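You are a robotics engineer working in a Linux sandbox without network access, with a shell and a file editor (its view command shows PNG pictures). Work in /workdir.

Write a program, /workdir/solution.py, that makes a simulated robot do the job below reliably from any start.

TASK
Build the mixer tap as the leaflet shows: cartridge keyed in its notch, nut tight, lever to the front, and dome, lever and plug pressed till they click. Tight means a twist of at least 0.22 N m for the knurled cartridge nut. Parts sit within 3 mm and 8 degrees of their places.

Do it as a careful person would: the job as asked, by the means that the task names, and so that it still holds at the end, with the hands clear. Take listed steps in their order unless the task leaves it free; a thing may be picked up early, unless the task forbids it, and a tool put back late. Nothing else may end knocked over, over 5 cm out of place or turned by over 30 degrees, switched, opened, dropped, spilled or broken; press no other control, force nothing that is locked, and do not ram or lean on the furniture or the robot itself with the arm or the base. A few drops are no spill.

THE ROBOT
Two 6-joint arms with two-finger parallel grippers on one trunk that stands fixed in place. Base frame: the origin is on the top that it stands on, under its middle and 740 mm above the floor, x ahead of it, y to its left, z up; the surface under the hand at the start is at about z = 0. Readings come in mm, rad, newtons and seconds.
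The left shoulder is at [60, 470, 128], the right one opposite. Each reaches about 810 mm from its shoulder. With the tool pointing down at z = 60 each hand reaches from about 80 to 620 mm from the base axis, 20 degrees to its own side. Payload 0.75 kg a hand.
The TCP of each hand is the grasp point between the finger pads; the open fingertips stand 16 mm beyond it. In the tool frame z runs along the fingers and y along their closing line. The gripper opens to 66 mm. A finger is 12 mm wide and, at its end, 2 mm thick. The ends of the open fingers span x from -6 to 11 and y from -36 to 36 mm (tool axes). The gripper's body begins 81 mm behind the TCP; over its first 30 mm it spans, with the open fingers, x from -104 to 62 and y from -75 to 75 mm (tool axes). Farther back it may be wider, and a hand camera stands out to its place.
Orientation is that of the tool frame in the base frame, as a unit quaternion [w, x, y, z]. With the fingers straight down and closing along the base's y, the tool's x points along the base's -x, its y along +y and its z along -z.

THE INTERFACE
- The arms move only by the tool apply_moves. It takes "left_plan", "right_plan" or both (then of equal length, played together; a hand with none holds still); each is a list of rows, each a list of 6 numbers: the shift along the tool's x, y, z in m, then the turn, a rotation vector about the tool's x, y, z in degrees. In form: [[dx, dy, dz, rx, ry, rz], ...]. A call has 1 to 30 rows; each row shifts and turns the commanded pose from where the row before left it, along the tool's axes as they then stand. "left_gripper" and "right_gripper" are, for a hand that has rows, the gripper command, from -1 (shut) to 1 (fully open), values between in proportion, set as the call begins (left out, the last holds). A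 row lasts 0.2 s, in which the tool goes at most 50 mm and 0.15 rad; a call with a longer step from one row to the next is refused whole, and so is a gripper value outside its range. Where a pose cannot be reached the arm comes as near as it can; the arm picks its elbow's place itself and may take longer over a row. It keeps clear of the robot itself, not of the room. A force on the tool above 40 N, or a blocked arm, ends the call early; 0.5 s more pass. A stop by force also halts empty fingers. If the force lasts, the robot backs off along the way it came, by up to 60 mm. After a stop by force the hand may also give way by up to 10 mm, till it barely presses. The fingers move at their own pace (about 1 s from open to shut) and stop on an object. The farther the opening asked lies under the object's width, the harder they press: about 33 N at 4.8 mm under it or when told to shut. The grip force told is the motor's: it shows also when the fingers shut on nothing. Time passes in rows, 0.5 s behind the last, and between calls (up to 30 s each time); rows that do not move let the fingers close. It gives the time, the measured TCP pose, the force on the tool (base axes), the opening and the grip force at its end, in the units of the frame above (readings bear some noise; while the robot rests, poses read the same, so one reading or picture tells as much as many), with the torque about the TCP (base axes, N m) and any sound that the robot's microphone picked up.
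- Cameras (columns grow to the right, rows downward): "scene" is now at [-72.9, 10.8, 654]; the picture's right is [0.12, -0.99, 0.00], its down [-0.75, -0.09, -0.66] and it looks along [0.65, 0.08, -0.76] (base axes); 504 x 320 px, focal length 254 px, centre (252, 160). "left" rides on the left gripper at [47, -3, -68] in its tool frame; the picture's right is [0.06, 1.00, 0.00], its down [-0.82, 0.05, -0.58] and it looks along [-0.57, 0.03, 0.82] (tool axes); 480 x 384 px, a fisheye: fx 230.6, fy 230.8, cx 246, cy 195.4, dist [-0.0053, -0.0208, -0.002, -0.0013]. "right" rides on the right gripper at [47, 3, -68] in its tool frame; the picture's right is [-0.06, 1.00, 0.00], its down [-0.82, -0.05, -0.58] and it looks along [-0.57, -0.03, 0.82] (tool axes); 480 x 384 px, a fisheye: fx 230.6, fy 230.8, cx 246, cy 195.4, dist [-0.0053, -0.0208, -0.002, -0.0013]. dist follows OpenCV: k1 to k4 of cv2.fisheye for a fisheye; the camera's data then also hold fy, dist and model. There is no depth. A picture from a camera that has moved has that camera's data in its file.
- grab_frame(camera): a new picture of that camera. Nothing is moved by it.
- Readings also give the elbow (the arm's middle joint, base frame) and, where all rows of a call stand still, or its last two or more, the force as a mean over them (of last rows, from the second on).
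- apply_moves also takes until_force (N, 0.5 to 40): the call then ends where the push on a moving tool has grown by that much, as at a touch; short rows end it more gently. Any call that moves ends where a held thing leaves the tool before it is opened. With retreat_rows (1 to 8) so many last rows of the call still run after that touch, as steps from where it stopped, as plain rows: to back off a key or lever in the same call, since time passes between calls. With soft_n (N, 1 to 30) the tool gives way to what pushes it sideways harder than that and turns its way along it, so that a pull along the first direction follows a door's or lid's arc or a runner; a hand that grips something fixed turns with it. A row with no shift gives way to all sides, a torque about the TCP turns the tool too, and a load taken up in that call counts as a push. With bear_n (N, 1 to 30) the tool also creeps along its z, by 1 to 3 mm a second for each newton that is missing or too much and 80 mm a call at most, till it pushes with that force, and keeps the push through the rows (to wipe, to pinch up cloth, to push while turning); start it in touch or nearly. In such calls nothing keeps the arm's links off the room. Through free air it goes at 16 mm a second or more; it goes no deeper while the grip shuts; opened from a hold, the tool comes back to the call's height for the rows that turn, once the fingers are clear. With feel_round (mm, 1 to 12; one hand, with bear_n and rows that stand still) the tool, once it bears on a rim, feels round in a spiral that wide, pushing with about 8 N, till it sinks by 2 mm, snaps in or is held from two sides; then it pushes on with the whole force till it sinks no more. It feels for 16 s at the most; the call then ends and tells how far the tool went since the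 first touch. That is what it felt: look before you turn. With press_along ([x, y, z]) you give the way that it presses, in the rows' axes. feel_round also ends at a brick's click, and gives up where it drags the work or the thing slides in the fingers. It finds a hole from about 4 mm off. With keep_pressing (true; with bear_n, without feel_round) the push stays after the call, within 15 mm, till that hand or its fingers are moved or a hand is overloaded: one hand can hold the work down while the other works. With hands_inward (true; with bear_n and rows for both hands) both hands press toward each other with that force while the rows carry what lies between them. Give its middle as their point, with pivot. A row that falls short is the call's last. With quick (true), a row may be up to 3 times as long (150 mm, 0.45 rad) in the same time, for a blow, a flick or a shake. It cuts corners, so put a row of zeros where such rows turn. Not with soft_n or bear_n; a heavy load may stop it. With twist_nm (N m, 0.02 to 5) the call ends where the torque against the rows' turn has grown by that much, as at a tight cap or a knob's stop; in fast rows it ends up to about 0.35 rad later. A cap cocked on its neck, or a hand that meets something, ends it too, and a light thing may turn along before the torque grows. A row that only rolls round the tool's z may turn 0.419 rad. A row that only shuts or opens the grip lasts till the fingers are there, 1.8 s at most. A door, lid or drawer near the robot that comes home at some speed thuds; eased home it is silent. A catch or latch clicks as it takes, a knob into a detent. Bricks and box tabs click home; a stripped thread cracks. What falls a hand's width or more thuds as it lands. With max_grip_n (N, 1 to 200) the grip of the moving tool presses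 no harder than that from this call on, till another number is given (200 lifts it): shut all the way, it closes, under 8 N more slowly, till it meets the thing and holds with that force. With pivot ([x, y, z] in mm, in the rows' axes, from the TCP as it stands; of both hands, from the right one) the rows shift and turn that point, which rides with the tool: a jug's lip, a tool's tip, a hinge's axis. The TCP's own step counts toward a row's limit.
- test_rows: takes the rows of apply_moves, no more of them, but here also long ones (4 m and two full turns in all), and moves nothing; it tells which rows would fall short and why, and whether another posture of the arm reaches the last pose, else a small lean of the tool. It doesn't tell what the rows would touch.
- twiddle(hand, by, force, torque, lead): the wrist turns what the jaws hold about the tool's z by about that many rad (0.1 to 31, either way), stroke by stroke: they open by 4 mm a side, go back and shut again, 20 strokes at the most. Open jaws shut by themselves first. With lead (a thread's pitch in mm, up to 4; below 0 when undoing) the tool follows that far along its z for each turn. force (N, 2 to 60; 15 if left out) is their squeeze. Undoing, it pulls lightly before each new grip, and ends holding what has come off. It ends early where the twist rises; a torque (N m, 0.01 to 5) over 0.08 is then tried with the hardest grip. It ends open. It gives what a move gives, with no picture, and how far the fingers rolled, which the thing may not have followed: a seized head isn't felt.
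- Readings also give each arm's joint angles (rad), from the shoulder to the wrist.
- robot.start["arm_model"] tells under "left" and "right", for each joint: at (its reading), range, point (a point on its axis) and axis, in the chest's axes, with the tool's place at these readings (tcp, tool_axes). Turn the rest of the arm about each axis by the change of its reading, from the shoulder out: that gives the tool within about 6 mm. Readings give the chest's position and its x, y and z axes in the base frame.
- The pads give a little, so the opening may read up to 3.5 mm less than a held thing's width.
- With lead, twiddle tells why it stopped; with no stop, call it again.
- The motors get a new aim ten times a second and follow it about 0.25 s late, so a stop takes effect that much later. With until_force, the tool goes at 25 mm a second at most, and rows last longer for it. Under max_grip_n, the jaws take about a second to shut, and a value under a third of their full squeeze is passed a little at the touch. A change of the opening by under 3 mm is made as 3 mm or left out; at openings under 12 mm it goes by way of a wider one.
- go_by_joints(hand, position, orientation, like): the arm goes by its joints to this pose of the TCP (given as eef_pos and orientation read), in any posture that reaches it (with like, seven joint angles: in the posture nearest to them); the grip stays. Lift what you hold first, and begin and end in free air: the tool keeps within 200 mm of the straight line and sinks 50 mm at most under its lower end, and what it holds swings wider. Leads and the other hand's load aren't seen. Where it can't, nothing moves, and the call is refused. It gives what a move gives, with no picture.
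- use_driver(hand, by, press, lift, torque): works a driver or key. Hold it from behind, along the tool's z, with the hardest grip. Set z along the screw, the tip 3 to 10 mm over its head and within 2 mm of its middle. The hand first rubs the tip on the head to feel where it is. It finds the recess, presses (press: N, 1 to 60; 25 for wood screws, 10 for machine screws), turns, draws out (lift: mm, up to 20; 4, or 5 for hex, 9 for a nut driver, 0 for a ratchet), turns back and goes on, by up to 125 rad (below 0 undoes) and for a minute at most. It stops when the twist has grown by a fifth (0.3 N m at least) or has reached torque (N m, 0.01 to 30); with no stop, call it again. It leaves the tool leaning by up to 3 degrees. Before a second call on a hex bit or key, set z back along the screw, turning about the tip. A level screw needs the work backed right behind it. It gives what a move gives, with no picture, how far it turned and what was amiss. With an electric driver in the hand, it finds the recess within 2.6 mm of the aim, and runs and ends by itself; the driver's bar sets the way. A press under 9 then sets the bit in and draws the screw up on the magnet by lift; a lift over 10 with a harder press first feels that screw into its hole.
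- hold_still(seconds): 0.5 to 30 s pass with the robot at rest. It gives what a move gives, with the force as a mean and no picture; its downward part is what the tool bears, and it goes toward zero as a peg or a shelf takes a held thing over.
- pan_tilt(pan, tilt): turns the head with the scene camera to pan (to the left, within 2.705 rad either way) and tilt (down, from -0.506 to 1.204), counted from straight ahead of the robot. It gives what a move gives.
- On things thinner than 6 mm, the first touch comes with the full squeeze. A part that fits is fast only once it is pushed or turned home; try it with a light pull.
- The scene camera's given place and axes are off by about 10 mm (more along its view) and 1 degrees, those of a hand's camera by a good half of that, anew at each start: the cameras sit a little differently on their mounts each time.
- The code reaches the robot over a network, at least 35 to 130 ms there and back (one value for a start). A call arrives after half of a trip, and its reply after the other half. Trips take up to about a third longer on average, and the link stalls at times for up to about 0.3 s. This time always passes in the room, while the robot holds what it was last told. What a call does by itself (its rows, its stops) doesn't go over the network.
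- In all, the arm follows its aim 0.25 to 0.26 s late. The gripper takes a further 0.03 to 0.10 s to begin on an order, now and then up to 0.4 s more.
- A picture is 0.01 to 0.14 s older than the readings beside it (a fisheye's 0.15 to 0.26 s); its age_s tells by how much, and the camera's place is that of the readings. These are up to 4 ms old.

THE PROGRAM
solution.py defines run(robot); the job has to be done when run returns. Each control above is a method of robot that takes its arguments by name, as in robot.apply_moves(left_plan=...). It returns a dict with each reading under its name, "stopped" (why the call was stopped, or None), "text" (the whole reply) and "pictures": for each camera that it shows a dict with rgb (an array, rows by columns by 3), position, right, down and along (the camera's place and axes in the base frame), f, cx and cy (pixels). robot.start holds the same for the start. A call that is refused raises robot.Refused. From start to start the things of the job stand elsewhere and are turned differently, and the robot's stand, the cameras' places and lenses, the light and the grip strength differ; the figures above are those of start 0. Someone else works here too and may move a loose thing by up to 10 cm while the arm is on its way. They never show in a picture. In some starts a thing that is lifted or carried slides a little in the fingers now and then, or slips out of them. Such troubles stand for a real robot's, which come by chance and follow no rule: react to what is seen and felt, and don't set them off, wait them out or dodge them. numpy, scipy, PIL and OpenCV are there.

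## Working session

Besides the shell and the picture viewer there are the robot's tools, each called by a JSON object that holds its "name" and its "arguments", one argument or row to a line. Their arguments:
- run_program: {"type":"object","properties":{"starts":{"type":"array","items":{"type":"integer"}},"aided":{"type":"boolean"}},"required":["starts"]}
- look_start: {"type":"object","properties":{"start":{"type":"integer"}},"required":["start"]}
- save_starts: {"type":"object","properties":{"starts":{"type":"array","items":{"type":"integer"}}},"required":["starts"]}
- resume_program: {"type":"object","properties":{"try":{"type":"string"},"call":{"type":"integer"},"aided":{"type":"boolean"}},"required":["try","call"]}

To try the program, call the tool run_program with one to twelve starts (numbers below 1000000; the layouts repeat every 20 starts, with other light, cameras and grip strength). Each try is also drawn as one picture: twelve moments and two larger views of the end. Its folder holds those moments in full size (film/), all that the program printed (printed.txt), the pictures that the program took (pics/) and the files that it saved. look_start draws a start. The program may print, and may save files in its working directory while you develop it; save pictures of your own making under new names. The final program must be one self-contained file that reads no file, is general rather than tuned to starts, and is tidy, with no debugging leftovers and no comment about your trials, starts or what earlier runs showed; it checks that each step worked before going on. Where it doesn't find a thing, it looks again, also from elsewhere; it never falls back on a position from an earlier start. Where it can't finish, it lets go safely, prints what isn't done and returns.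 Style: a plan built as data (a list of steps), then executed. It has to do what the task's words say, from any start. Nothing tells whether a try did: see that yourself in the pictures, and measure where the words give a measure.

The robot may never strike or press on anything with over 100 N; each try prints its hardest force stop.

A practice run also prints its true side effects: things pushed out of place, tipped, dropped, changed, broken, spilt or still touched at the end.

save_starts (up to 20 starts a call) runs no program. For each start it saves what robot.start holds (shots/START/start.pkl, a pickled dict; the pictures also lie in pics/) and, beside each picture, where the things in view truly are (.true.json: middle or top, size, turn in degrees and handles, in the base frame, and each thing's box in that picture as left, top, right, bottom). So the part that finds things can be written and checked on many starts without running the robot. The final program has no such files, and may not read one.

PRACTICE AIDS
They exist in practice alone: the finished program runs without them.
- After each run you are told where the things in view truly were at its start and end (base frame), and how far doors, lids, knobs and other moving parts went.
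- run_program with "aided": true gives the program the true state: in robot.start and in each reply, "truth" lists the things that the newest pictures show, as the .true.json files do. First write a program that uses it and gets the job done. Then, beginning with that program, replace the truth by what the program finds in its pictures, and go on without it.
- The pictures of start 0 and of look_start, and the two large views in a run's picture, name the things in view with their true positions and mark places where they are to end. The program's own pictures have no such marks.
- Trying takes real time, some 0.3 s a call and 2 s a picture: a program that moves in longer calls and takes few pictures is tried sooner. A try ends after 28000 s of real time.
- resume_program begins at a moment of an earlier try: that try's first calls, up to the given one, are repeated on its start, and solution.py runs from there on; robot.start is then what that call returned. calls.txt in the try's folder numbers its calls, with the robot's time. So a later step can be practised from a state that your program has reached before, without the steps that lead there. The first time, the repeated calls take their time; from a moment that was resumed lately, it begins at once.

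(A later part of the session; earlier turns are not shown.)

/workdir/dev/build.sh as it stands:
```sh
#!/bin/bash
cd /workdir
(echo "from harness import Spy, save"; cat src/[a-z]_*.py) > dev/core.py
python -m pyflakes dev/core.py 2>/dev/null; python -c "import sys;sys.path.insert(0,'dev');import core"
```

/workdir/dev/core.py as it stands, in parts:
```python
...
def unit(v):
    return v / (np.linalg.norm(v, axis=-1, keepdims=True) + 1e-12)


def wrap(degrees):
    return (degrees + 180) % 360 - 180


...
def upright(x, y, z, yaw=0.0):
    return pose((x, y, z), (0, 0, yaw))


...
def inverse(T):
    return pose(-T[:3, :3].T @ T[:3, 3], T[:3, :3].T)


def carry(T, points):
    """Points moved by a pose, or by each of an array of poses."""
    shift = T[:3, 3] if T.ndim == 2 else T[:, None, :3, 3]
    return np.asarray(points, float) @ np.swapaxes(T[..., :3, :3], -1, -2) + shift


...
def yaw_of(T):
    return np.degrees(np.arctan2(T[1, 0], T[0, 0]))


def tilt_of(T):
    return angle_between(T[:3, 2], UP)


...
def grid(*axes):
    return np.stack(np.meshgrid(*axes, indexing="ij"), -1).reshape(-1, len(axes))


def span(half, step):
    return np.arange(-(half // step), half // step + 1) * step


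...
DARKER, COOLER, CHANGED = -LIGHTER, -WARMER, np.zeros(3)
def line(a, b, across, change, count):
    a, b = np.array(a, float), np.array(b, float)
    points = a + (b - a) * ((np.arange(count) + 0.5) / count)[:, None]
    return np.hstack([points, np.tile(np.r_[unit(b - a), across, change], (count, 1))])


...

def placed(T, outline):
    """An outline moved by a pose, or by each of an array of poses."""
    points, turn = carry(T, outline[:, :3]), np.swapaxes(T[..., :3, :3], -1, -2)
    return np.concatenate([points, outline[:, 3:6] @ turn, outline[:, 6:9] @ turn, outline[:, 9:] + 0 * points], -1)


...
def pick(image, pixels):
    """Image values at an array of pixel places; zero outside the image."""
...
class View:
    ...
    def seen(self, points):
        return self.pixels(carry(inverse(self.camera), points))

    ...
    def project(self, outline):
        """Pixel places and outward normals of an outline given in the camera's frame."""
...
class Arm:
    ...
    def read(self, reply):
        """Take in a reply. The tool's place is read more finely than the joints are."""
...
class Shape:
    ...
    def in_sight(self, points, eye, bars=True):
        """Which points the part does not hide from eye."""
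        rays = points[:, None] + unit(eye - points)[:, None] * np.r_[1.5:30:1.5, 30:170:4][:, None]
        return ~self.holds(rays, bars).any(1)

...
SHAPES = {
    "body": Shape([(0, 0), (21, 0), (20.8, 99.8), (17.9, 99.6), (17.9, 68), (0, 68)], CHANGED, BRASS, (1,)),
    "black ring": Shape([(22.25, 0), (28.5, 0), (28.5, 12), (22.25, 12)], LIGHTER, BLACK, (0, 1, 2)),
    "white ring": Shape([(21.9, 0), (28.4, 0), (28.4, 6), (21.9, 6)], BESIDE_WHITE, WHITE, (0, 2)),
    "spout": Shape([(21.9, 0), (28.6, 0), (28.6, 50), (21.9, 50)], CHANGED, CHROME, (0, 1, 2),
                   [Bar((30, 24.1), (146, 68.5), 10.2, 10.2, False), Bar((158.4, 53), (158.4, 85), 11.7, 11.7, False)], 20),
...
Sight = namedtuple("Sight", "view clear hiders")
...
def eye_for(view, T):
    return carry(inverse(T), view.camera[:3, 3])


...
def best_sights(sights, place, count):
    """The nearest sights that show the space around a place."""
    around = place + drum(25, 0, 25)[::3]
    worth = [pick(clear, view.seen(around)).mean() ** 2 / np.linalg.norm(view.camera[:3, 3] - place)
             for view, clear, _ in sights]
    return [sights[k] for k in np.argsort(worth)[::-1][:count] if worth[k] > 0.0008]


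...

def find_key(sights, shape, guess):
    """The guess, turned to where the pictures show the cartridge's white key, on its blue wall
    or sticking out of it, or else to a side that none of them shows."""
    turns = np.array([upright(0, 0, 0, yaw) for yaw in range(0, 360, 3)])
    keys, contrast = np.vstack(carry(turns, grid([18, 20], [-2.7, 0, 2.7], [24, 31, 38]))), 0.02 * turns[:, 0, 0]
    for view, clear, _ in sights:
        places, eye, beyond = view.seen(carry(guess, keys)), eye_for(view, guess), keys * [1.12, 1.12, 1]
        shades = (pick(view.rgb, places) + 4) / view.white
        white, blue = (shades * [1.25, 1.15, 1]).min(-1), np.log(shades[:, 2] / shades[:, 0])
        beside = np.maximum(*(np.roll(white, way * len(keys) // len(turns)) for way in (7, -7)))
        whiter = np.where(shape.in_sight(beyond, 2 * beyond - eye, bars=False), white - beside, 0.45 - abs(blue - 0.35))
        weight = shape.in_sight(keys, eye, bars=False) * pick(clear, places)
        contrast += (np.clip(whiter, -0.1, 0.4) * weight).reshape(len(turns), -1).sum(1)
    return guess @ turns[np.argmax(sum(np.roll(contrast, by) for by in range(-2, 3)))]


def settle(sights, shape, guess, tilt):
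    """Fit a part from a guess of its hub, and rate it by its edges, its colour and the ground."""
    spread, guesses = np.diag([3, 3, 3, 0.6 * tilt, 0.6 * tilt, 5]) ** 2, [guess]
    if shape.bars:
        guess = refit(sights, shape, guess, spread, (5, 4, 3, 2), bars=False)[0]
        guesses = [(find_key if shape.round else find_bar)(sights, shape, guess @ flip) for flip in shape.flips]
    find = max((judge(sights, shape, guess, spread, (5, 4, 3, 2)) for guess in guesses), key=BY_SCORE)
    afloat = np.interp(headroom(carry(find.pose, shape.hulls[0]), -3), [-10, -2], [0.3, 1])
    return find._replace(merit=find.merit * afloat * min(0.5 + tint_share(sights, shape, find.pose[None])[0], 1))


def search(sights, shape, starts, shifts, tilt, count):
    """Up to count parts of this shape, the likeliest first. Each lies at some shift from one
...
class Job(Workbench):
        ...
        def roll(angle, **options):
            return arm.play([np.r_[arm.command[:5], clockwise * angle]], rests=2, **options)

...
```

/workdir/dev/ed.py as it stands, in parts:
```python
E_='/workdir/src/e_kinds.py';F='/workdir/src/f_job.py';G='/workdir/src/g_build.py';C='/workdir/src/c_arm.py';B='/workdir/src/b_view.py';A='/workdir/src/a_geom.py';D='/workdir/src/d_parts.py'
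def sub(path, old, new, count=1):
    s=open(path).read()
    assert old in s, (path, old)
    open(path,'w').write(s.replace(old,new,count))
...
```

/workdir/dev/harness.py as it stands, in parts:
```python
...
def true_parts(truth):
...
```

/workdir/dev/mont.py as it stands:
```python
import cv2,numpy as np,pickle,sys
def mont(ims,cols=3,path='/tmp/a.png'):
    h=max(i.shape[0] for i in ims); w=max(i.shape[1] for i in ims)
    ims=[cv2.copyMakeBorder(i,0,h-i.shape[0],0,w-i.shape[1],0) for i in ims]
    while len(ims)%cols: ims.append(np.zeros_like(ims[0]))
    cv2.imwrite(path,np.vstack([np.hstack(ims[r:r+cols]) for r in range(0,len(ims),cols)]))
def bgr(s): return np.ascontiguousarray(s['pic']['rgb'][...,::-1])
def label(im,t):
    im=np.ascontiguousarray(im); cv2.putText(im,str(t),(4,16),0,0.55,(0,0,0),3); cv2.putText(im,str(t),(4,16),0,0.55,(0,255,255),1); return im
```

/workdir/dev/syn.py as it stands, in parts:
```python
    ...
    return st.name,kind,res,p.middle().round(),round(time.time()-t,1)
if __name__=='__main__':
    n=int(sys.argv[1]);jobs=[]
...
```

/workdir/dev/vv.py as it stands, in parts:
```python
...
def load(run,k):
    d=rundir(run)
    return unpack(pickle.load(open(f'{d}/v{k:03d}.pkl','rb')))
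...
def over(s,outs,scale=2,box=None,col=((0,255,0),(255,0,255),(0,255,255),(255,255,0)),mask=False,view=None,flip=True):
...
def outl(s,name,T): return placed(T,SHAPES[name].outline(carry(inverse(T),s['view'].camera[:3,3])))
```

View /tmp/a.png

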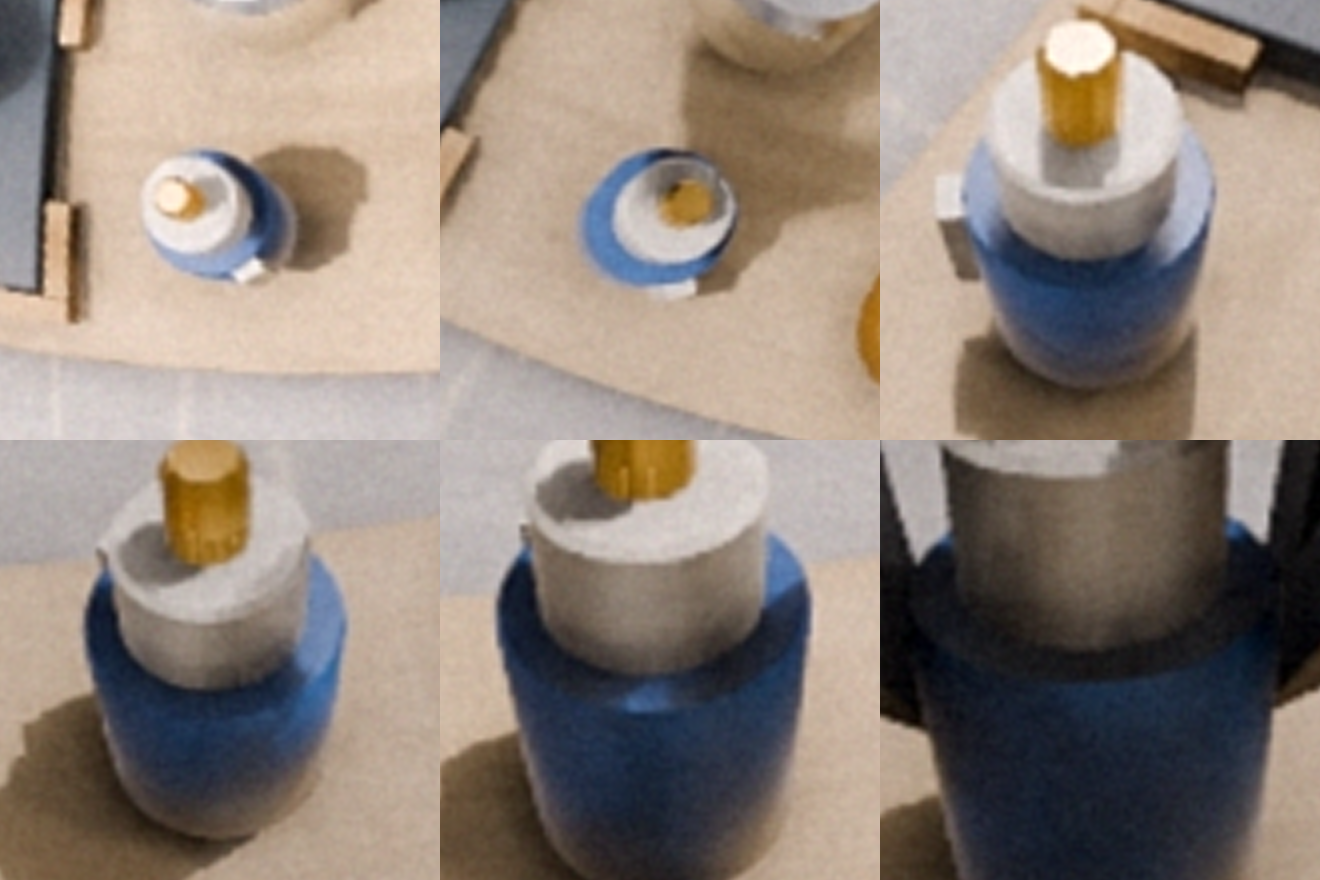

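```bash
cd /workdir/dev; grep -n "def true_parts" -A32 harness.py; cat > mk4.py <<'E'
"""dataset for key finding: (run, label, sights(small), guess, true yaw)"""
import sys; sys.path.insert(0,'/workdir/dev')
from vv import *
from harness import true_parts
import re
sh=SHAPES['cartridge']
def truth_of(S):
    for s in S[::-1]:
        if s['truth'] and any(t['name']=='tap body' for t in s['truth']):
            for n,P in true_parts(s['truth']):
                if n=='cartridge': return P
out=[]
for d in sorted(glob.glob('/workdir/runs/0[23][0-9]_start*')):
    r=os.path.basename(d)
    if not os.path.exists(d+'/log.txt'): continue
    log=open(d+'/log.txt').read()
    m=re.search(r'found cartridge \[(.*?)\]',log)
    if not m: continue
    ks=[int(k) for k in re.findall(r'look (\d+) ',log.split(' found ')[0])]
    try: S=[load(r,k) for k in ks]
    except Exception as e: print(r,e);continue
    if not S or 'view' not in S[0] or not hasattr(S[0]['view'],'white'): continue
    P=truth_of(S)
    if P is None: continue
    G=upright(*np.array(m.group(1).split(),float),0)
    keep=[k for k,s in zip(ks,S) if s['view'].registered]
    out.append((r,'survey',keep,G,yaw_of(P)))
    for k,pos in re.findall(r'look (\d+) spot cartridge.*\n.*?spot \[(.*?)\]',log):
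        s=load(r,int(k));P=truth_of([s])
        G=[p for n,p in s['parts'] if n=='cartridge'][0]
        if P is None or tilt_of(G)>10: continue
        out.append((r,'spot',[int(k)],upright(*np.array(pos.split(),float),0),yaw_of(P)))
pickle.dump(out,open('/tmp/keyset.pkl','wb'));print(len(out),sum(o[1]=='survey' for o in out))
E
python mk4.py
```

```text
53:def true_parts(truth):
54-    from core import upright,pose,rotation,carry
55-    y0=[t for t in truth if t['name']=='tap body'][0]['centre'][1];out=[]
56-    for t in truth:
57-        n={'black base ring':'black ring','white slide ring':'white ring','swivel spout':'spout','blue tap cartridge':'cartridge','knurled cartridge nut':'nut','chrome dome':'dome','tap lever':'lever','red lever plug':'plug'}.get(t['name'])
58-        if not n: continue
59-        c=np.array(t['centre'])-[275,y0,0];yaw=t['yaw']-(90 if n in('cartridge','lever') else 0)
60-        off={'spout':(71,0,42.5),'lever':(37,0,19),'cartridge':(2,0,34.5)}.get(n,(0,0,t['size'][2]/2))
61-        T=pose(c,rotation((0,0,yaw))@rotation((0,t['tilt'] if n in('spout','lever') else 0,0)))@pose(-np.array(off))
62-        out.append((n,T))
63-    return out
64-def tell(robot,*names):
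65-    y0=[t for t in robot.start['truth'] if t['name']=='tap body'] if robot.start.get('truth') else None
66-    for t in robot.truth or []:
67-        if any(n in t['name'] for n in names): robot.log('      TRUE',t['name'],t['centre'],t['yaw'],t['tilt'],t['foot_top_z'],{k:v for k,v in t.items() if k not in('name','centre','yaw','tilt','foot_top_z','size','box')})
127 36
```

```bash
cd /workdir/dev; cat > ev5.py <<'E'
import sys; sys.path.insert(0,'/workdir/dev')
from vv import *
import itertools
sh=SHAPES['cartridge']
D=pickle.load(open('/tmp/keyset.pkl','rb'))
YAWS=np.arange(0,360,3)
def colour(sights, shape, guess):
    turns = np.array([upright(0, 0, 0, yaw) for yaw in YAWS])
    keys, contrast = np.vstack(carry(turns, grid([18, 20], [-2.7, 0, 2.7], [24, 31, 38]))), 0
    for view, clear, _ in sights:
        places, eye, beyond = view.seen(carry(guess, keys)), eye_for(view, guess), keys * [1.12, 1.12, 1]
        shades = (pick(view.rgb, places) + 4) / view.white
        white, blue = (shades * [1.25, 1.15, 1]).min(-1), np.log(shades[:, 2] / shades[:, 0])
        beside = np.maximum(*(np.roll(white, way * len(keys) // len(turns)) for way in (7, -7)))
        whiter = np.where(shape.in_sight(beyond, 2 * beyond - eye, bars=False), white - beside, 0.45 - abs(blue - 0.35))
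        weight = shape.in_sight(keys, eye, bars=False) * pick(clear, places)
        contrast += (np.clip(whiter, -0.1, 0.4) * weight).reshape(len(turns), -1).sum(1)
    return contrast
R0,R1,W,Z0,Z1=17.2,20.8,3.3,17,38.5
X,Y,Z=np.eye(3)
def key_edges():
    """rows: outline row + two face normals"""
    E=[]
    for way in (1,-1):
        E.append((line([R1,way*W,Z0+1],[R1,way*W,Z1-1],unit(X+way*Y),CHANGED,5),X,way*Y))
        E.append((line([R0,way*W,Z0+1],[R0,way*W,Z1-1],unit(-X+way*Y),CHANGED,5),-X,way*Y))
        for z,up in ((Z1,1),(Z0,-1)):
            E.append((line([R0,way*W,z],[R1,way*W,z],unit(way*Y+up*Z),CHANGED,2),way*Y,up*Z))
    for z,up in ((Z1,1),(Z0,-1)):
        E.append((line([R1,-W,z],[R1,W,z],unit(X+up*Z),CHANGED,3),X,up*Z))
        E.append((line([R0,-W,z],[R0,W,z],unit(-X+up*Z),CHANGED,3),-X,up*Z))
    return np.vstack([np.hstack([l,np.tile(np.r_[a,b],(len(l),1))]) for l,a,b in E])
KE=key_edges()
def feats(sight,shape,guess):
    view,clear,_=sight;eye=eye_for(view,guess)
    turns = np.array([upright(0, 0, 0, yaw) for yaw in YAWS])
    o=placed(turns,KE[:,:12]).reshape(-1,12)
    a,b=(np.vstack(KE[:,k:k+3]@turns[:,:3,:3].transpose(0,2,1)) for k in (12,15))
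    to=unit(eye-o[:,:3])
    vis=((a*to).sum(1)>0)!=((b*to).sum(1)>0)
    vis&=shape.in_sight(o[:,:3],eye,bars=False)
    places,normals=view.project(placed(inverse(view.camera)@guess,o))
    offs=span(3.5,0.5)
    c=pick(view.rgb,places[:,None]+offs[:,None]*normals[:,None])
    vis&=pick(clear,places)>0.99
    scale=view.focal[0]/np.linalg.norm(o[:,:3]-eye,axis=1)
    length=np.linalg.norm(np.cross(o[:,3:6],to),axis=1)*scale
    return dict(c=(c+4)/view.white,vis=vis,length=length,scale=scale)
if __name__=='__main__':
    F=[]
    for r,kind,ks,G,yaw in D:
        ss=[Sight(s['view'],s['view'].clear,[]) for s in (load(r,k) for k in ks)]
        if kind=='survey': ss=best_sights(ss,carry(G,sh.middle),5)
        F.append((r,kind,ks,yaw,colour(ss,sh,G),[feats(s,sh,G) for s in ss]))
    pickle.dump(F,open('/tmp/keyF.pkl','wb'))
E
time python ev5.py; cat > ev5b.py <<'E'
import sys; sys.path.insert(0,'/workdir/dev')
from vv import *
import itertools
F=pickle.load(open('/tmp/keyF.pkl','rb'));YAWS=np.arange(0,360,3)
def sm(c,n=2): return sum(np.roll(c,b) for b in range(-n,n+1))/(2*n+1)
def edge(f,tol=2,thr=0.25,neg=0.45,neu=0.3,mid=0.25):
    c=np.log(f['c']);steps=np.linalg.norm(c[:,4:]-c[:,:-4],axis=-1)  # 11 offsets
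    inside=c[:,:-4];blue=inside[...,2]-inside[...,0]
    good=np.clip(steps/thr,0,1)*np.exp(-((blue-mid)/neu)**2)
    good=good[:,5-tol:6+tol].max(1)
    return ((good-neg)*f['vis']*np.minimum(f['length'],1.2)).reshape(120,-1).sum(1)
def ev(fn,show=False):
    bad={'survey':0,'spot':0,'both':0};marg=[];sv={};E=[]
    for r,kind,ks,yaw,col,fs in F:
        s=fn(col,fs)
        if kind=='survey': sv[r]=s
        for k,t in [(kind,s)]+([('both',s+sv[r])] if kind=='spot' and r in sv else []):
            e=wrap(YAWS[t.argmax()]-yaw);d=np.abs(wrap(YAWS-yaw))
            m=(t[d<12].max()-t[d>25].max())/(np.abs(t).max()+1e-6)
            if k!='spot': marg.append(m)
            if k=='both' or k=='survey':E.append(e)
            if abs(e)>14:
                bad[k]+=1
                if show: print(r,k,ks[:1],round(yaw),round(e),round(m,2))
    E=np.array(E)
    return bad,np.sort(marg)[[0,2,5,12]].round(2),E[abs(E)<14].std().round(1)
if __name__=='__main__':
    print('colour',ev(lambda col,fs:sm(col),True))
    for tol,thr,neg,neu in itertools.product((1,2),(0.2,0.4),(0.3,0.5),(0.2,0.35)):
        print(tol,thr,neg,neu,ev(lambda col,fs:sm(sum(edge(f,tol,thr,neg,neu) for f in fs),1)),ev(lambda col,fs:sm(col)+sm(sum(edge(f,tol,thr,neg,neu) for f in fs),1)))
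E
python ev5b.py
```

```text
033_start0 spot [41] -145 175 -0.71
033_start2 spot [35] 96 90 -0.94
033_start2 both [35] 96 117 -1.61
033_start3 spot [41] -169 31 -0.58
033_start3 both [41] -169 22 -0.28
036_start0 spot [32] -140 125 -0.85
036_start12 spot [37] 143 67 -0.94
036_start12 both [37] 143 70 -1.57
036_start16 spot [32] -157 -86 -0.79
036_start6 spot [38] -163 31 -1.02
036_start6 both [38] -163 19 -0.0
036_start6 spot [39] -163 19 0.0
036_start6 both [39] -163 19 0.31
037_start0 both [121] -175 28 -0.9
037_start0 both [122] -175 28 -0.84
037_start0 both [123] -175 28 -0.97
037_start1 both [170] -82 -62 -0.85
037_start1 both [171] -82 -62 -0.86
037_start1 both [172] -82 -62 -0.86
037_start12 both [235] 2 -152 -1.31
037_start12 both [236] 2 -152 -1.27
037_start12 both [237] 2 -152 -1.22
039_start33 survey [1] -145 55 -0.45
039_start33 spot [60] -145 106 -0.9
039_start33 both [60] -145 52 -0.56
039_start33 spot [61] -145 151 -0.99
039_start33 both [61] -145 52 -0.57
039_start33 spot [62] -145 163 -1.0
039_start33 both [62] -145 55 -0.53
039_start33 spot [63] -145 115 -1.0
039_start33 both [63] -145 55 -0.48
039_start33 both [91] 66 -156 -0.75
039_start33 spot [92] 66 -18 0.05
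039_start33 both [92] 66 -156 -0.75
039_start33 both [93] 66 -156 -0.7
colour ({'survey': 1, 'spot': 13, 'both': 21}, array([-1.61, -1.31, -0.97, -0.75]), np.float64(3.5))
1 0.2 0.3 0.2 ({'survey': 0, 'spot': 13, 'both': 11}, array([-1.63, -1.33, -0.66,  0.09]), np.float64(2.9)) ({'survey': 0, 'spot': 11, 'both': 16}, array([-1.62, -1.26, -0.72, -0.26]), np.float64(3.2))
1 0.2 0.3 0.35 ({'survey': 0, 'spot': 13, 'both': 11}, array([-1.18, -1.05, -0.52,  0.08]), np.float64(2.9)) ({'survey': 0, 'spot': 12, 'both': 15}, array([-1.31, -1.02, -0.61, -0.09]), np.float64(3.0))
1 0.2 0.5 0.2 ({'survey': 0, 'spot': 20, 'both': 12}, array([-1.05, -0.93, -0.59,  0.02]), np.float64(2.9)) ({'survey': 0, 'spot': 12, 'both': 18}, array([-1.1 , -0.95, -0.79, -0.22]), np.float64(2.6))
1 0.2 0.5 0.35 ({'survey': 0, 'spot': 10, 'both': 11}, array([-1.54, -1.43, -0.79,  0.1 ]), np.float64(2.8)) ({'survey': 0, 'spot': 10, 'both': 16}, array([-1.45, -1.33, -0.98, -0.17]), np.float64(3.0))
1 0.4 0.3 0.2 ({'survey': 0, 'spot': 14, 'both': 10}, array([-1.54, -1.35, -0.69,  0.12]), np.float64(2.5)) ({'survey': 0, 'spot': 12, 'both': 18}, array([-1.35, -1.17, -0.8 , -0.25]), np.float64(2.6))
1 0.4 0.3 0.35 ({'survey': 0, 'spot': 13, 'both': 11}, array([-1.45, -1.3 , -0.87,  0.18]), np.float64(2.4)) ({'survey': 0, 'spot': 12, 'both': 16}, array([-1.6 , -1.16, -0.66, -0.13]), np.float64(2.9))
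1 0.4 0.5 0.2 ({'survey': 0, 'spot': 33, 'both': 12}, array([-0.77, -0.7 , -0.33,  0.04]), np.float64(2.6)) ({'survey': 0, 'spot': 13, 'both': 18}, array([-0.84, -0.67, -0.5 , -0.16]), np.float64(2.6))
1 0.4 0.5 0.35 ({'survey': 0, 'spot': 16, 'both': 11}, array([-1.05, -0.99, -0.34,  0.1 ]), np.float64(2.4)) ({'survey': 0, 'spot': 12, 'both': 18}, array([-1.01, -0.95, -0.52, -0.15]), np.float64(2.6))
2 0.2 0.3 0.2 ({'survey': 2, 'spot': 13, 'both': 11}, array([-1.21, -1.1 , -0.57, -0.  ]), np.float64(3.2)) ({'survey': 0, 'spot': 12, 'both': 14}, array([-1.35, -1.07, -0.65, -0.09]), np.float64(3.2))
2 0.2 0.3 0.35 ({'survey': 2, 'spot': 13, 'both': 11}, array([-0.92, -0.91, -0.44, -0.02]), np.float64(3.1)) ({'survey': 0, 'spot': 12, 'both': 13}, array([-1.11, -0.89, -0.52,  0.01]), np.float64(3.2))
2 0.2 0.5 0.2 ({'survey': 0, 'spot': 13, 'both': 10}, array([-1.17, -1.05, -0.58,  0.1 ]), np.float64(2.9)) ({'survey': 0, 'spot': 12, 'both': 15}, array([-1.15, -1.12, -0.83, -0.13]), np.float64(3.5))
2 0.2 0.5 0.35 ({'survey': 0, 'spot': 12, 'both': 10}, array([-1.64, -1.58, -0.79,  0.12]), np.float64(2.7)) ({'survey': 0, 'spot': 11, 'both': 14}, array([-1.47, -1.41, -0.82, -0.08]), np.float64(3.1))
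2 0.4 0.3 0.2 ({'survey': 3, 'spot': 13, 'both': 10}, array([-1.46, -1.41, -0.54, -0.01]), np.float64(2.6)) ({'survey': 0, 'spot': 13, 'both': 16}, array([-1.38, -1.23, -0.67, -0.14]), np.float64(3.0))
2 0.4 0.3 0.35 ({'survey': 4, 'spot': 13, 'both': 11}, array([-1.38, -1.09, -0.83, -0.08]), np.float64(2.6)) ({'survey': 0, 'spot': 12, 'both': 14}, array([-1.48, -1.05, -0.56, -0.04]), np.float64(2.9))
2 0.4 0.5 0.2 ({'survey': 0, 'spot': 21, 'both': 10}, array([-0.83, -0.77, -0.32,  0.08]), np.float64(2.6)) ({'survey': 0, 'spot': 13, 'both': 18}, array([-0.83, -0.76, -0.51, -0.13]), np.float64(2.7))
2 0.4 0.5 0.35 ({'survey': 0, 'spot': 13, 'both': 12}, array([-1.09, -1.04, -0.51,  0.09]), np.float64(2.6)) ({'survey': 0, 'spot': 12, 'both': 15}, array([-1.07, -1.  , -0.49, -0.08]), np.float64(2.9))
real	0m8.420s
user	0m7.862s
sys	0m0.660s
```

```bash
cd /workdir/dev; python - <<'E'
s=open('ev5b.py').read()
s=s.replace("if kind=='survey': sv[r]=s","if kind=='survey': sv[r]=s;sy=yaw").replace("kind=='spot' and r in sv else","kind=='spot' and r in sv and abs(wrap(sy-yaw))<8 else")
s=s[:s.index("if __name__")]
s+='''if __name__=='__main__':
    print('colour',ev(lambda col,fs:sm(col)))
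    res=[]
    for tol,thr,neg,neu,mid in itertools.product((0,1,2),(0.25,0.4,0.6),(0.2,0.3,0.4,0.5),(0.25,0.4,0.7),(0.2,0.3)):
        S=[sm(sum(edge(f,tol,thr,neg,neu,mid) for f in fs),1) for *_,fs in F]
        for w in (0,0.15):
            it=iter(S);o=ev(lambda col,fs:next(it)+w*sm(col))
            res.append((o[1].sum(),(tol,thr,neg,neu,mid,w),o))
    res.sort(key=lambda r:-r[0])
    for r in res[:14]: print(r[1:])
'''
open('ev5b.py','w').write(s)
E
time python ev5b.py
```

```text
colour ({'survey': 1, 'spot': 13, 'both': 4}, array([-0.57, -0.53,  0.01,  0.84]), np.float64(2.6))
((0, 0.25, 0.3, 0.25, 0.2, 0.15), ({'survey': 0, 'spot': 13, 'both': 0}, array([0.48, 0.53, 0.64, 0.69]), np.float64(1.6)))
((0, 0.25, 0.4, 0.4, 0.2, 0.15), ({'survey': 0, 'spot': 11, 'both': 0}, array([0.45, 0.46, 0.49, 0.68]), np.float64(1.6)))
((0, 0.25, 0.4, 0.4, 0.3, 0.15), ({'survey': 0, 'spot': 11, 'both': 0}, array([0.42, 0.46, 0.52, 0.68]), np.float64(1.6)))
((0, 0.25, 0.3, 0.25, 0.3, 0.15), ({'survey': 0, 'spot': 12, 'both': 0}, array([0.37, 0.46, 0.54, 0.67]), np.float64(1.6)))
((0, 0.4, 0.3, 0.25, 0.2, 0.15), ({'survey': 0, 'spot': 14, 'both': 0}, array([0.35, 0.39, 0.57, 0.7 ]), np.float64(1.6)))
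((0, 0.4, 0.2, 0.25, 0.2, 0.15), ({'survey': 0, 'spot': 14, 'both': 0}, array([0.41, 0.43, 0.56, 0.6 ]), np.float64(1.6)))
((0, 0.25, 0.3, 0.25, 0.2, 0), ({'survey': 0, 'spot': 14, 'both': 0}, array([0.38, 0.44, 0.55, 0.62]), np.float64(1.6)))
((0, 0.25, 0.4, 0.25, 0.2, 0.15), ({'survey': 0, 'spot': 11, 'both': 0}, array([0.32, 0.4 , 0.47, 0.66]), np.float64(1.6)))
((0, 0.25, 0.4, 0.4, 0.3, 0), ({'survey': 0, 'spot': 11, 'both': 0}, array([0.37, 0.41, 0.44, 0.61]), np.float64(1.6)))
((0, 0.6, 0.2, 0.25, 0.2, 0.15), ({'survey': 0, 'spot': 16, 'both': 0}, array([0.26, 0.3 , 0.53, 0.69]), np.float64(1.7)))
((0, 0.25, 0.4, 0.4, 0.2, 0), ({'survey': 0, 'spot': 11, 'both': 0}, array([0.37, 0.4 , 0.42, 0.59]), np.float64(1.6)))
((0, 0.25, 0.3, 0.4, 0.2, 0.15), ({'survey': 0, 'spot': 13, 'both': 0}, array([0.31, 0.43, 0.46, 0.56]), np.float64(1.6)))
((0, 0.25, 0.3, 0.25, 0.3, 0), ({'survey': 0, 'spot': 12, 'both': 0}, array([0.31, 0.36, 0.5 , 0.59]), np.float64(1.6)))
((0, 0.4, 0.3, 0.4, 0.2, 0.15), ({'survey': 0, 'spot': 13, 'both': 1}, array([0.26, 0.4 , 0.43, 0.65]), np.float64(1.6)))
real	1m23.175s
user	1m10.468s
sys	0m12.791s
```

```bash
cd /workdir/dev; cat > ev5c.py <<'E'
from ev5b import *
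for neg in (0.3,0.35):
  rows=[]
  for r,kind,ks,yaw,col,fs in F:
    s=sm(sum(edge(f,0,0.25,neg,0.25,0.2) for f in fs),1);d=np.abs(wrap(YAWS-yaw))
    vis=sum((f['vis']*np.minimum(f['length'],1.2)).reshape(120,-1).sum(1) for f in fs)
    rows.append((kind=='spot',s[d<12].max(),s[d>20].max(),vis[d.argmin()]))
  rows=np.array(rows)
  for k in (0,1):
    q=rows[rows[:,0]==k];print(neg,'spot' if k else 'survey','true',np.sort(q[:,1]).round(1)[:30],'\n false',np.sort(q[:,2]).round(1)[::-1][:20],'\n diff',np.sort(q[:,1]-q[:,2]).round(1)[:20])
E
python ev5c.py
```

```text
0.3 survey true [ 8.8  9.4  9.5  9.7 10.1 10.6 10.8 12.2 12.5 12.7 12.8 12.8 13.  13.  13.3 13.4 13.5 13.7 14.  14.2 14.3 14.5 14.5 15.3 15.5 15.6 15.8 15.9 16.  16.1] 
 false [6.3 6.1 5.9 5.7 5.7 5.4 5.4 5.4 5.2 5.2 5.2 5.2 5.1 4.9 4.9 4.6 4.6 4.5 4.3 3.9] 
 diff [ 3.6  3.9  4.   4.8  5.4  5.7  7.   7.6  7.6  7.8  7.8  7.9  8.3  8.5  8.7  8.8  9.8  9.9 10.2 10.6]
0.3 spot true [-5.7 -5.  -4.3 -4.3 -4.2 -2.6 -1.1 -0.8 -0.6  0.3  0.5  1.1  1.8  1.9  2.4  3.   3.1  3.2  3.4  3.5  3.5  3.6  3.9  4.   4.   4.   4.   4.3  4.4  4.4] 
 false [4.4 3.5 3.5 3.2 3.1 2.9 2.7 2.7 2.7 2.5 2.4 2.4 2.4 2.4 2.3 2.3 2.2 2.2 2.1 2.1] 
 diff [-5.8 -5.5 -4.3 -4.3 -4.3 -4.2 -3.3 -3.  -2.6 -1.4 -1.1 -1.  -0.8 -0.2  0.3  0.6  1.1  1.7  1.9  1.9]
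0.35 survey true [ 7.   7.6  7.8  8.1  8.2  8.7  8.9  9.8 10.7 10.8 11.  11.  11.1 11.5 11.5 11.6 11.7 11.7 12.1 12.2 12.5 12.6 12.6 13.1 13.4 13.6 13.8 13.8 14.  14.1] 
 false [4.  3.9 3.7 3.6 3.5 3.4 3.3 3.3 3.2 3.1 3.  3.  3.  2.9 2.7 2.7 2.4 2.4 2.2 2.1] 
 diff [ 4.   4.3  4.4  5.2  5.4  5.8  7.6  7.6  7.8  8.   8.3  8.6  8.6  8.7  8.8  9.2 10.  10.  10.3 10.6]
0.35 spot true [-6.6 -6.  -5.1 -5.1 -5.1 -3.1 -2.  -1.7 -1.6  0.2  0.2  0.6  0.7  0.9  1.5  1.8  2.   2.   2.3  2.3  2.4  2.6  3.   3.   3.1  3.1  3.1  3.2  3.2  3.3] 
 false [3.2 2.7 2.5 2.4 2.  2.  2.  1.9 1.8 1.8 1.8 1.7 1.7 1.7 1.6 1.6 1.6 1.6 1.6 1.5] 
 diff [-6.7 -6.1 -5.1 -5.1 -5.1 -4.7 -3.7 -3.6 -3.1 -1.  -0.6 -0.2  0.1  0.1  0.3  0.6  1.1  1.2  1.6  1.6]
```

```bash
cd /workdir/dev; cat > ev5d.py <<'E'
from ev5b import *
from ev5 import D,sh
ims=[]
for (r,kind,ks,yaw,col,fs),d0 in zip(F,D):
    s=sm(sum(edge(f,0,0.25,0.33,0.25,0.2) for f in fs),1);d=np.abs(wrap(YAWS-yaw))
    if s[d<12].max()-s[d>20].max()<0.3:
        print(r,ks,round(yaw),s[d<12].max().round(1),s[d>20].max().round(1),round(wrap(YAWS[s.argmax()]-yaw)))
        S=load(r,ks[0]);T=d0[3]@upright(0,0,0,yaw)
        ims.append(label(cv2.resize(over(S,[outl(S,'cartridge',T)[::2]],3,box=(carry(T,[0,0,30]),70)),(300,300)),r+str(ks)))
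mont(ims,5)
E
python ev5d.py
```

```text
033_start0 [41] -145 -4.7 0.0 -167
033_start2 [35] 96 -2.9 0.0 -96
033_start3 [41] -169 -5.6 0.3 -173
036_start0 [32] -140 -6.3 0.1 -124
036_start12 [37] 143 -4.8 0.0 -143
036_start16 [32] -157 -4.8 0.0 -161
039_start18 [94] 96 1.2 1.3 -69
039_start33 [60] -145 1.9 2.9 19
039_start33 [61] -145 0.3 1.2 -143
039_start33 [62] -145 1.0 1.2 -146
039_start33 [63] -145 0.2 0.6 -146
039_start33 [91] 66 -1.2 2.2 -126
039_start33 [92] 66 -1.6 2.9 -126
039_start33 [93] 66 -1.3 2.2 -126
```

View /tmp/a.png

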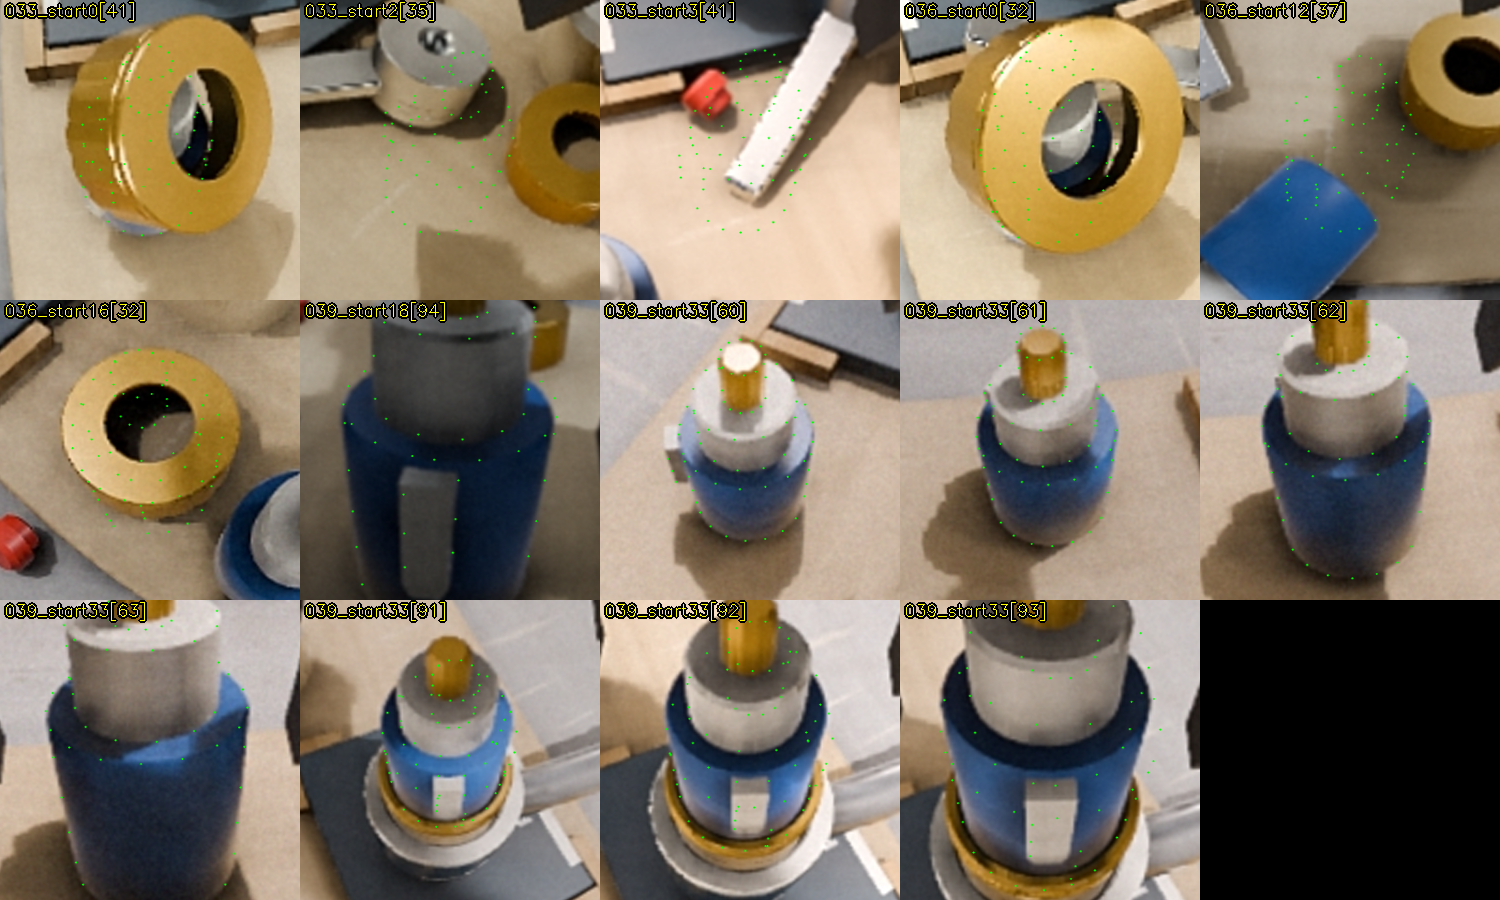

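```bash
cd /workdir/dev; cp -r ../src ../old/src7; cat ed.py; cat > /tmp/e.py <<'E'
import sys; sys.path.insert(0,'/workdir/dev')
from ed import *
s=open(E_).read()
a=s.index('def find_key(');b=s.index('def settle(')
s=s[:a]+'''def find_key(sights, shape, guess):
    """The guess, turned to where the pictures show the outline of the cartridge's colourless key,
    or else to a side that none of them shows."""
    turns = np.array([upright(0, 0, 0, yaw) for yaw in range(0, 360, 3)])
    edges, merits = np.vstack(placed(turns, box_edges([19, 0, 27.75], [1.8, 3.3, 10.75]))), 0.5 * turns[:, 0, 0]
    points, along, across, _ = np.hsplit(edges, 4)
    for view, clear, _ in sights:
        eye = eye_for(view, guess)
        rays, scale = unit(points - eye), view.focal[0] / np.linalg.norm(eye - shape.middle)
        contour = np.abs((across * rays).sum(1)) < np.abs((np.cross(along, across) * rays).sum(1))
        places, normals = view.project(placed(inverse(view.camera) @ guess, edges))
        inside, outside = (np.log((pick(view.rgb, places + way * max(0.9 * scale, 1) * normals) + 4) / view.white)
                           for way in (-1, 1))
        grey = np.exp(-(4 * (inside[:, 2] - inside[:, 0] - 0.2)) ** 2)
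        step = np.minimum(4 * np.linalg.norm(outside - inside, axis=1), 1)
        weight = contour * shape.in_sight(points, eye, bars=False) * pick(clear, places) \\
            * np.minimum(scale * np.linalg.norm(np.cross(along, rays), axis=1), 1.2)
        merits += ((grey * step - 0.33) * weight).reshape(len(turns), -1).sum(1)
    return guess @ turns[np.argmax(merits + np.roll(merits, 1) + np.roll(merits, -1))]


'''+s[b:]
open(E_,'w').write(s)
sub(A,'''def placed(T, outline):''','''def box_edges(middle, half):
    edges = []
    for axis, signs in product(range(3), product((-1, 1), repeat=2)):
        across, along = np.insert(signs, axis, 0), np.eye(3)[axis] * half
        edge = middle + across * half
        edges.append(line(edge - along, edge + along, unit(across), CHANGED, int(half[axis] / 3) + 2))
    return np.vstack(edges)


def placed(T, outline):''')
E
python /tmp/e.py; bash build.sh; cat > ev5e.py <<'E'
from ev5 import *
import time
E={'survey':[],'spot':[],'spotwrong':[]}
for r,kind,ks,G,yaw in D:
    if (r,ks[0]) in (('033_start0',41),('033_start2',35),('033_start3',41),('036_start0',32),('036_start12',37),('036_start16',32)) or r=='039_start33' and ks[0]>90: continue
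    ss=[Sight(s['view'],s['view'].clear,[]) for s in (load(r,k) for k in ks)]
    if kind=='survey': ss=best_sights(ss,carry(G,sh.middle),5)
    for k,off in (((kind,130),) if kind=='survey' else (('spot',3),('spotwrong',120))):
        t=time.time();e=wrap(yaw_of(find_key(ss,sh,G@upright(0,0,0,yaw+off)))-yaw);E[k].append(e)
        if abs(e)>9: print(r,k,ks[0],round(e))
print(time.time()-t)
for k,e in E.items(): e=np.array(e);print(k,len(e),e[abs(e)<14].mean().round(1),e[abs(e)<14].std().round(1))
T=upright(143.6,232.7,12.5,-40)
for ks in ((219,220,221),(235,),(236,)):
    ss=[Sight(s['view'],s['view'].clear,[]) for s in (load('037_start12',k) for k in ks)]
    print(ks,yaw_of(find_key(ss,SHAPES['cartridge'],T)))
E
python ev5e.py; cat ev0.py | head -40; ls ev*.py
```

```text
E_='/workdir/src/e_kinds.py';F='/workdir/src/f_job.py';G='/workdir/src/g_build.py';C='/workdir/src/c_arm.py';B='/workdir/src/b_view.py';A='/workdir/src/a_geom.py';D='/workdir/src/d_parts.py'
def sub(path, old, new, count=1):
    s=open(path).read()
    assert old in s, (path, old)
    open(path,'w').write(s.replace(old,new,count))
def between(path, a, b, new):
    s=open(path).read()
    i=s.index(a); j=s.index(b,i)
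    open(path,'w').write(s[:i]+new+s[j:])
"""Initial survey on saved views."""
import sys; sys.path.insert(0,'/workdir/dev')
from cases import *
from harness import true_parts
from multiprocessing import Pool
cv2.setNumThreads(1)
class Fake(Workbench):
    def __init__(s): s.parts=[Part("body", upright(0, 0, PLATE_TOP), fitted=True)];s.guide=s.parts[0];s.log=[]
    def note(s,*a): s.log.append(a)
    def tour(s,stops): return []
def work(r):
    log=open(rundir(r)+'/log.txt').read().split('CHECKPOINT step0')[0].split(' found ')[0]
    S=[load(r,int(k)) for k in re.findall(r'look (\d+) ',log)];t0=time.time()
    T=true_parts(S[0]['truth']) if S[0]['truth'] else []
    for s in S[1:]:
        if s['truth'] and any(t['name']=='tap body' for t in s['truth']):
            for n,P in true_parts(s['truth']):
                if not any(n==m and np.linalg.norm(P[:3,3]-Q[:3,3])<20 for m,Q in T): T.append((n,P))
    j=Fake();j.survey([s.name for s in PLAN],[s['view'] for s in S])
    out=[]
    for p,l in zip(j.parts[1:],j.log):
        Q=min([Q for n,Q in T if n==p.name] or [np.eye(4)],key=lambda Q:np.linalg.norm(Q[:3,3]-p.pose[:3,3]))
        d=difference(p.pose,Q);e=np.linalg.norm(d[:3]);a=np.linalg.norm(d[3:]) if p.shape.bars else angle_between(p.pose[:3,2],Q[:3,2])
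        out.append((p.name,f"{p.name[:3]} {l[-1]:.2f}"+(f" !{e:.0f}/{a:.0f}" if e>2.5 or a>8 else '')))
    print(r,len(out),' '.join(o[1] for o in sorted(out)),round(time.time()-t0),flush=True)
if __name__=='__main__':
    runs=sys.argv[1:] or ['031_start%d'%k for k in (1,4,6,11,12,17)]+['032_start0','033_start2','033_start3','034_start5','034_start8','036_start16']
    with Pool(2) as p: p.map(work,runs,1)
ev0.py
ev1.py
ev2.py
ev3.py
ev4.py
ev5.py
ev5b.py
ev5c.py
ev5d.py
ev5e.pyTraceback (most recent call last):
  File "/tmp/e.py", line 28, in <module>
    sub(A,'''def placed(T, outline):''','''def box_edges(middle, half):
    ~~~^^^^^^^^^^^^^^^^^^^^^^^^^^^^^^^^^^^^^^^^^^^^^^^^^^^^^^^^^^^^^^^^
        edges = []
        ^^^^^^^^^^
    ...<6 lines>...
    
    
    def placed(T, outline):''')
    ^^^^^^^^^^^^^^^^^^^^^^^^^^^
  File "/workdir/dev/ed.py", line 4, in sub
    assert old in s, (path, old)
           ^^^^^^^^
AssertionError: ('/workdir/src/a_geom.py', 'def placed(T, outline):')
Traceback (most recent call last):
  File "/workdir/dev/ev5e.py", line 9, in <module>
    t=time.time();e=wrap(yaw_of(find_key(ss,sh,G@upright(0,0,0,yaw+off)))-yaw);E[k].append(e)
                                ~~~~~~~~^^^^^^^^^^^^^^^^^^^^^^^^^^^^^^^^
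  File "/workdir/dev/core.py", line 972, in find_key
    edges, merits = np.vstack(placed(turns, box_edges([19, 0, 27.75], [1.8, 3.3, 10.75]))), 0.5 * turns[:, 0, 0]
                                            ^^^^^^^^^
NameError: name 'box_edges' is not defined. Did you mean: 'fit_edges'?
```

```bash
cd /workdir/dev; python - <<'E'
from ed import *
sub(B,'''def placed(T, outline):''','''def box_edges(middle, half):
    edges = []
    for axis, signs in product(range(3), product((-1, 1), repeat=2)):
        across, along = np.insert(signs, axis, 0), np.eye(3)[axis] * half
        edge = middle + across * half
        edges.append(line(edge - along, edge + along, unit(across), CHANGED, int(half[axis] / 3) + 2))
    return np.vstack(edges)


def placed(T, outline):''')
E
bash build.sh; python ev5e.py; time python ev0.py 039_start33 039_start36 039_start18 039_start23 039_start27 039_start37 038_start10 038_start13; head -30 ev1.py
```

```text
039_start33 spot 60 21
039_start33 spotwrong 60 21
039_start33 spot 61 21
039_start33 spotwrong 61 -144
039_start33 spotwrong 62 108
039_start33 spot 63 87
039_start33 spotwrong 63 87
0.011999845504760742
survey 36 -0.8 1.5
spot 82 -0.1 1.2
spotwrong 82 -0.1 1.1
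(219, 220, 221) 4.999999999999998
(235,) 2.000000000000004
(236,) 4.999999999999998
039_start33 9 bla 0.68 car 0.65 dom 0.62 lev 0.61 nut 0.75 plu 0.57 !3/3 spo 0.63 whi 0.75 whi 0.76 15
039_start36 9 bla 0.68 car 0.62 dom 0.60 !3/0 lev 0.62 !5/1 nut 0.70 plu 0.55 !5/3 spo 0.63 whi 0.74 whi 0.75 15
039_start18 9 bla 0.61 car 0.68 dom 0.59 lev 0.61 nut 0.81 plu 0.64 spo 0.62 whi 0.72 whi 0.74 16
039_start23 9 bla 0.68 car 0.70 dom 0.64 lev 0.63 nut 0.78 plu 0.65 spo 0.62 whi 0.76 whi 0.76 17
039_start27 9 bla 0.69 car 0.66 dom 0.67 lev 0.62 nut 0.63 plu 0.64 spo 0.58 whi 0.71 whi 0.74 17
039_start37 9 bla 0.67 car 0.64 dom 0.58 lev 0.58 nut 0.73 plu 0.63 spo 0.53 whi 0.66 !3/2 whi 0.67 16
038_start10 9 bla 0.64 car 0.69 dom 0.68 lev 0.64 nut 0.77 plu 0.64 spo 0.65 whi 0.70 whi 0.74 16
038_start13 9 bla 0.68 car 0.68 dom 0.60 lev 0.61 nut 0.75 plu 0.64 !3/2 spo 0.62 whi 0.75 whi 0.76 16
import sys; sys.path.insert(0,'/workdir/dev')
from cases import *
from multiprocessing import Pool
cv2.setNumThreads(1)
STALE=[('036_start6',n) for n in('black ring','white ring','cartridge','dome','lever','spout')]+[('036_start4','plug')]
R=pickle.load(open('/workdir/dev/true036.pkl','rb'))
def others(cs,c): return [Part(o['name'],R[o['run'],o['k']]) for o in cs if o is not c and R.get((o['run'],o['k'])) is not None]
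def work(r):
    tour,cs=cases(r);res=[]
    for c in cs:
        if (r,c['name']) in STALE or len(sys.argv)>1 and c['name'] not in sys.argv: continue
        sh=SHAPES[c['name']];t0=time.time()
        si=[Sight(s['view'],s['view'].clear,[p for p in known(s) if p.name=='body']+[p for p in others(cs,c) if np.linalg.norm(p.middle()-c['mid'])<120]) for s in c['S']]
        T=R.get((r,c['k']));mid=c['mid'] if T is None else carry(T,sh.middle)+np.random.default_rng(c['k']).uniform(-8,8,3)
        fs=search_tumbled(si,sh,mid,6);t2=time.time()
        ok=[right(c,f.pose) for f in fs]
        good=max([f for f,o in zip(fs,ok) if o],key=lambda f:f.merit,default=None);bad=max([f for f,o in zip(fs,ok) if not o],key=lambda f:f.merit,default=fs[0])
        print(c['name'].ljust(10),r[9:].ljust(2),str(c['tilt']).ljust(3),'good',good and round(good.merit,2),'bad',round(bad.merit,2),np.round(wrong(c,bad.pose)),round(t2-t0,1),'' if good and good.merit>=bad.merit else '<<<',flush=True)
        res.append(((r,c['k']),good.pose if good else T))
    return res
if __name__=='__main__':
    with Pool(2) as p: R=dict(sum(p.map(work,RUNS,1),[]))
    if len(sys.argv)==1: pickle.dump(R,open('/workdir/dev/true036.pkl','wb'))
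real	1m4.297s
user	2m6.586s
sys	0m0.575s
```

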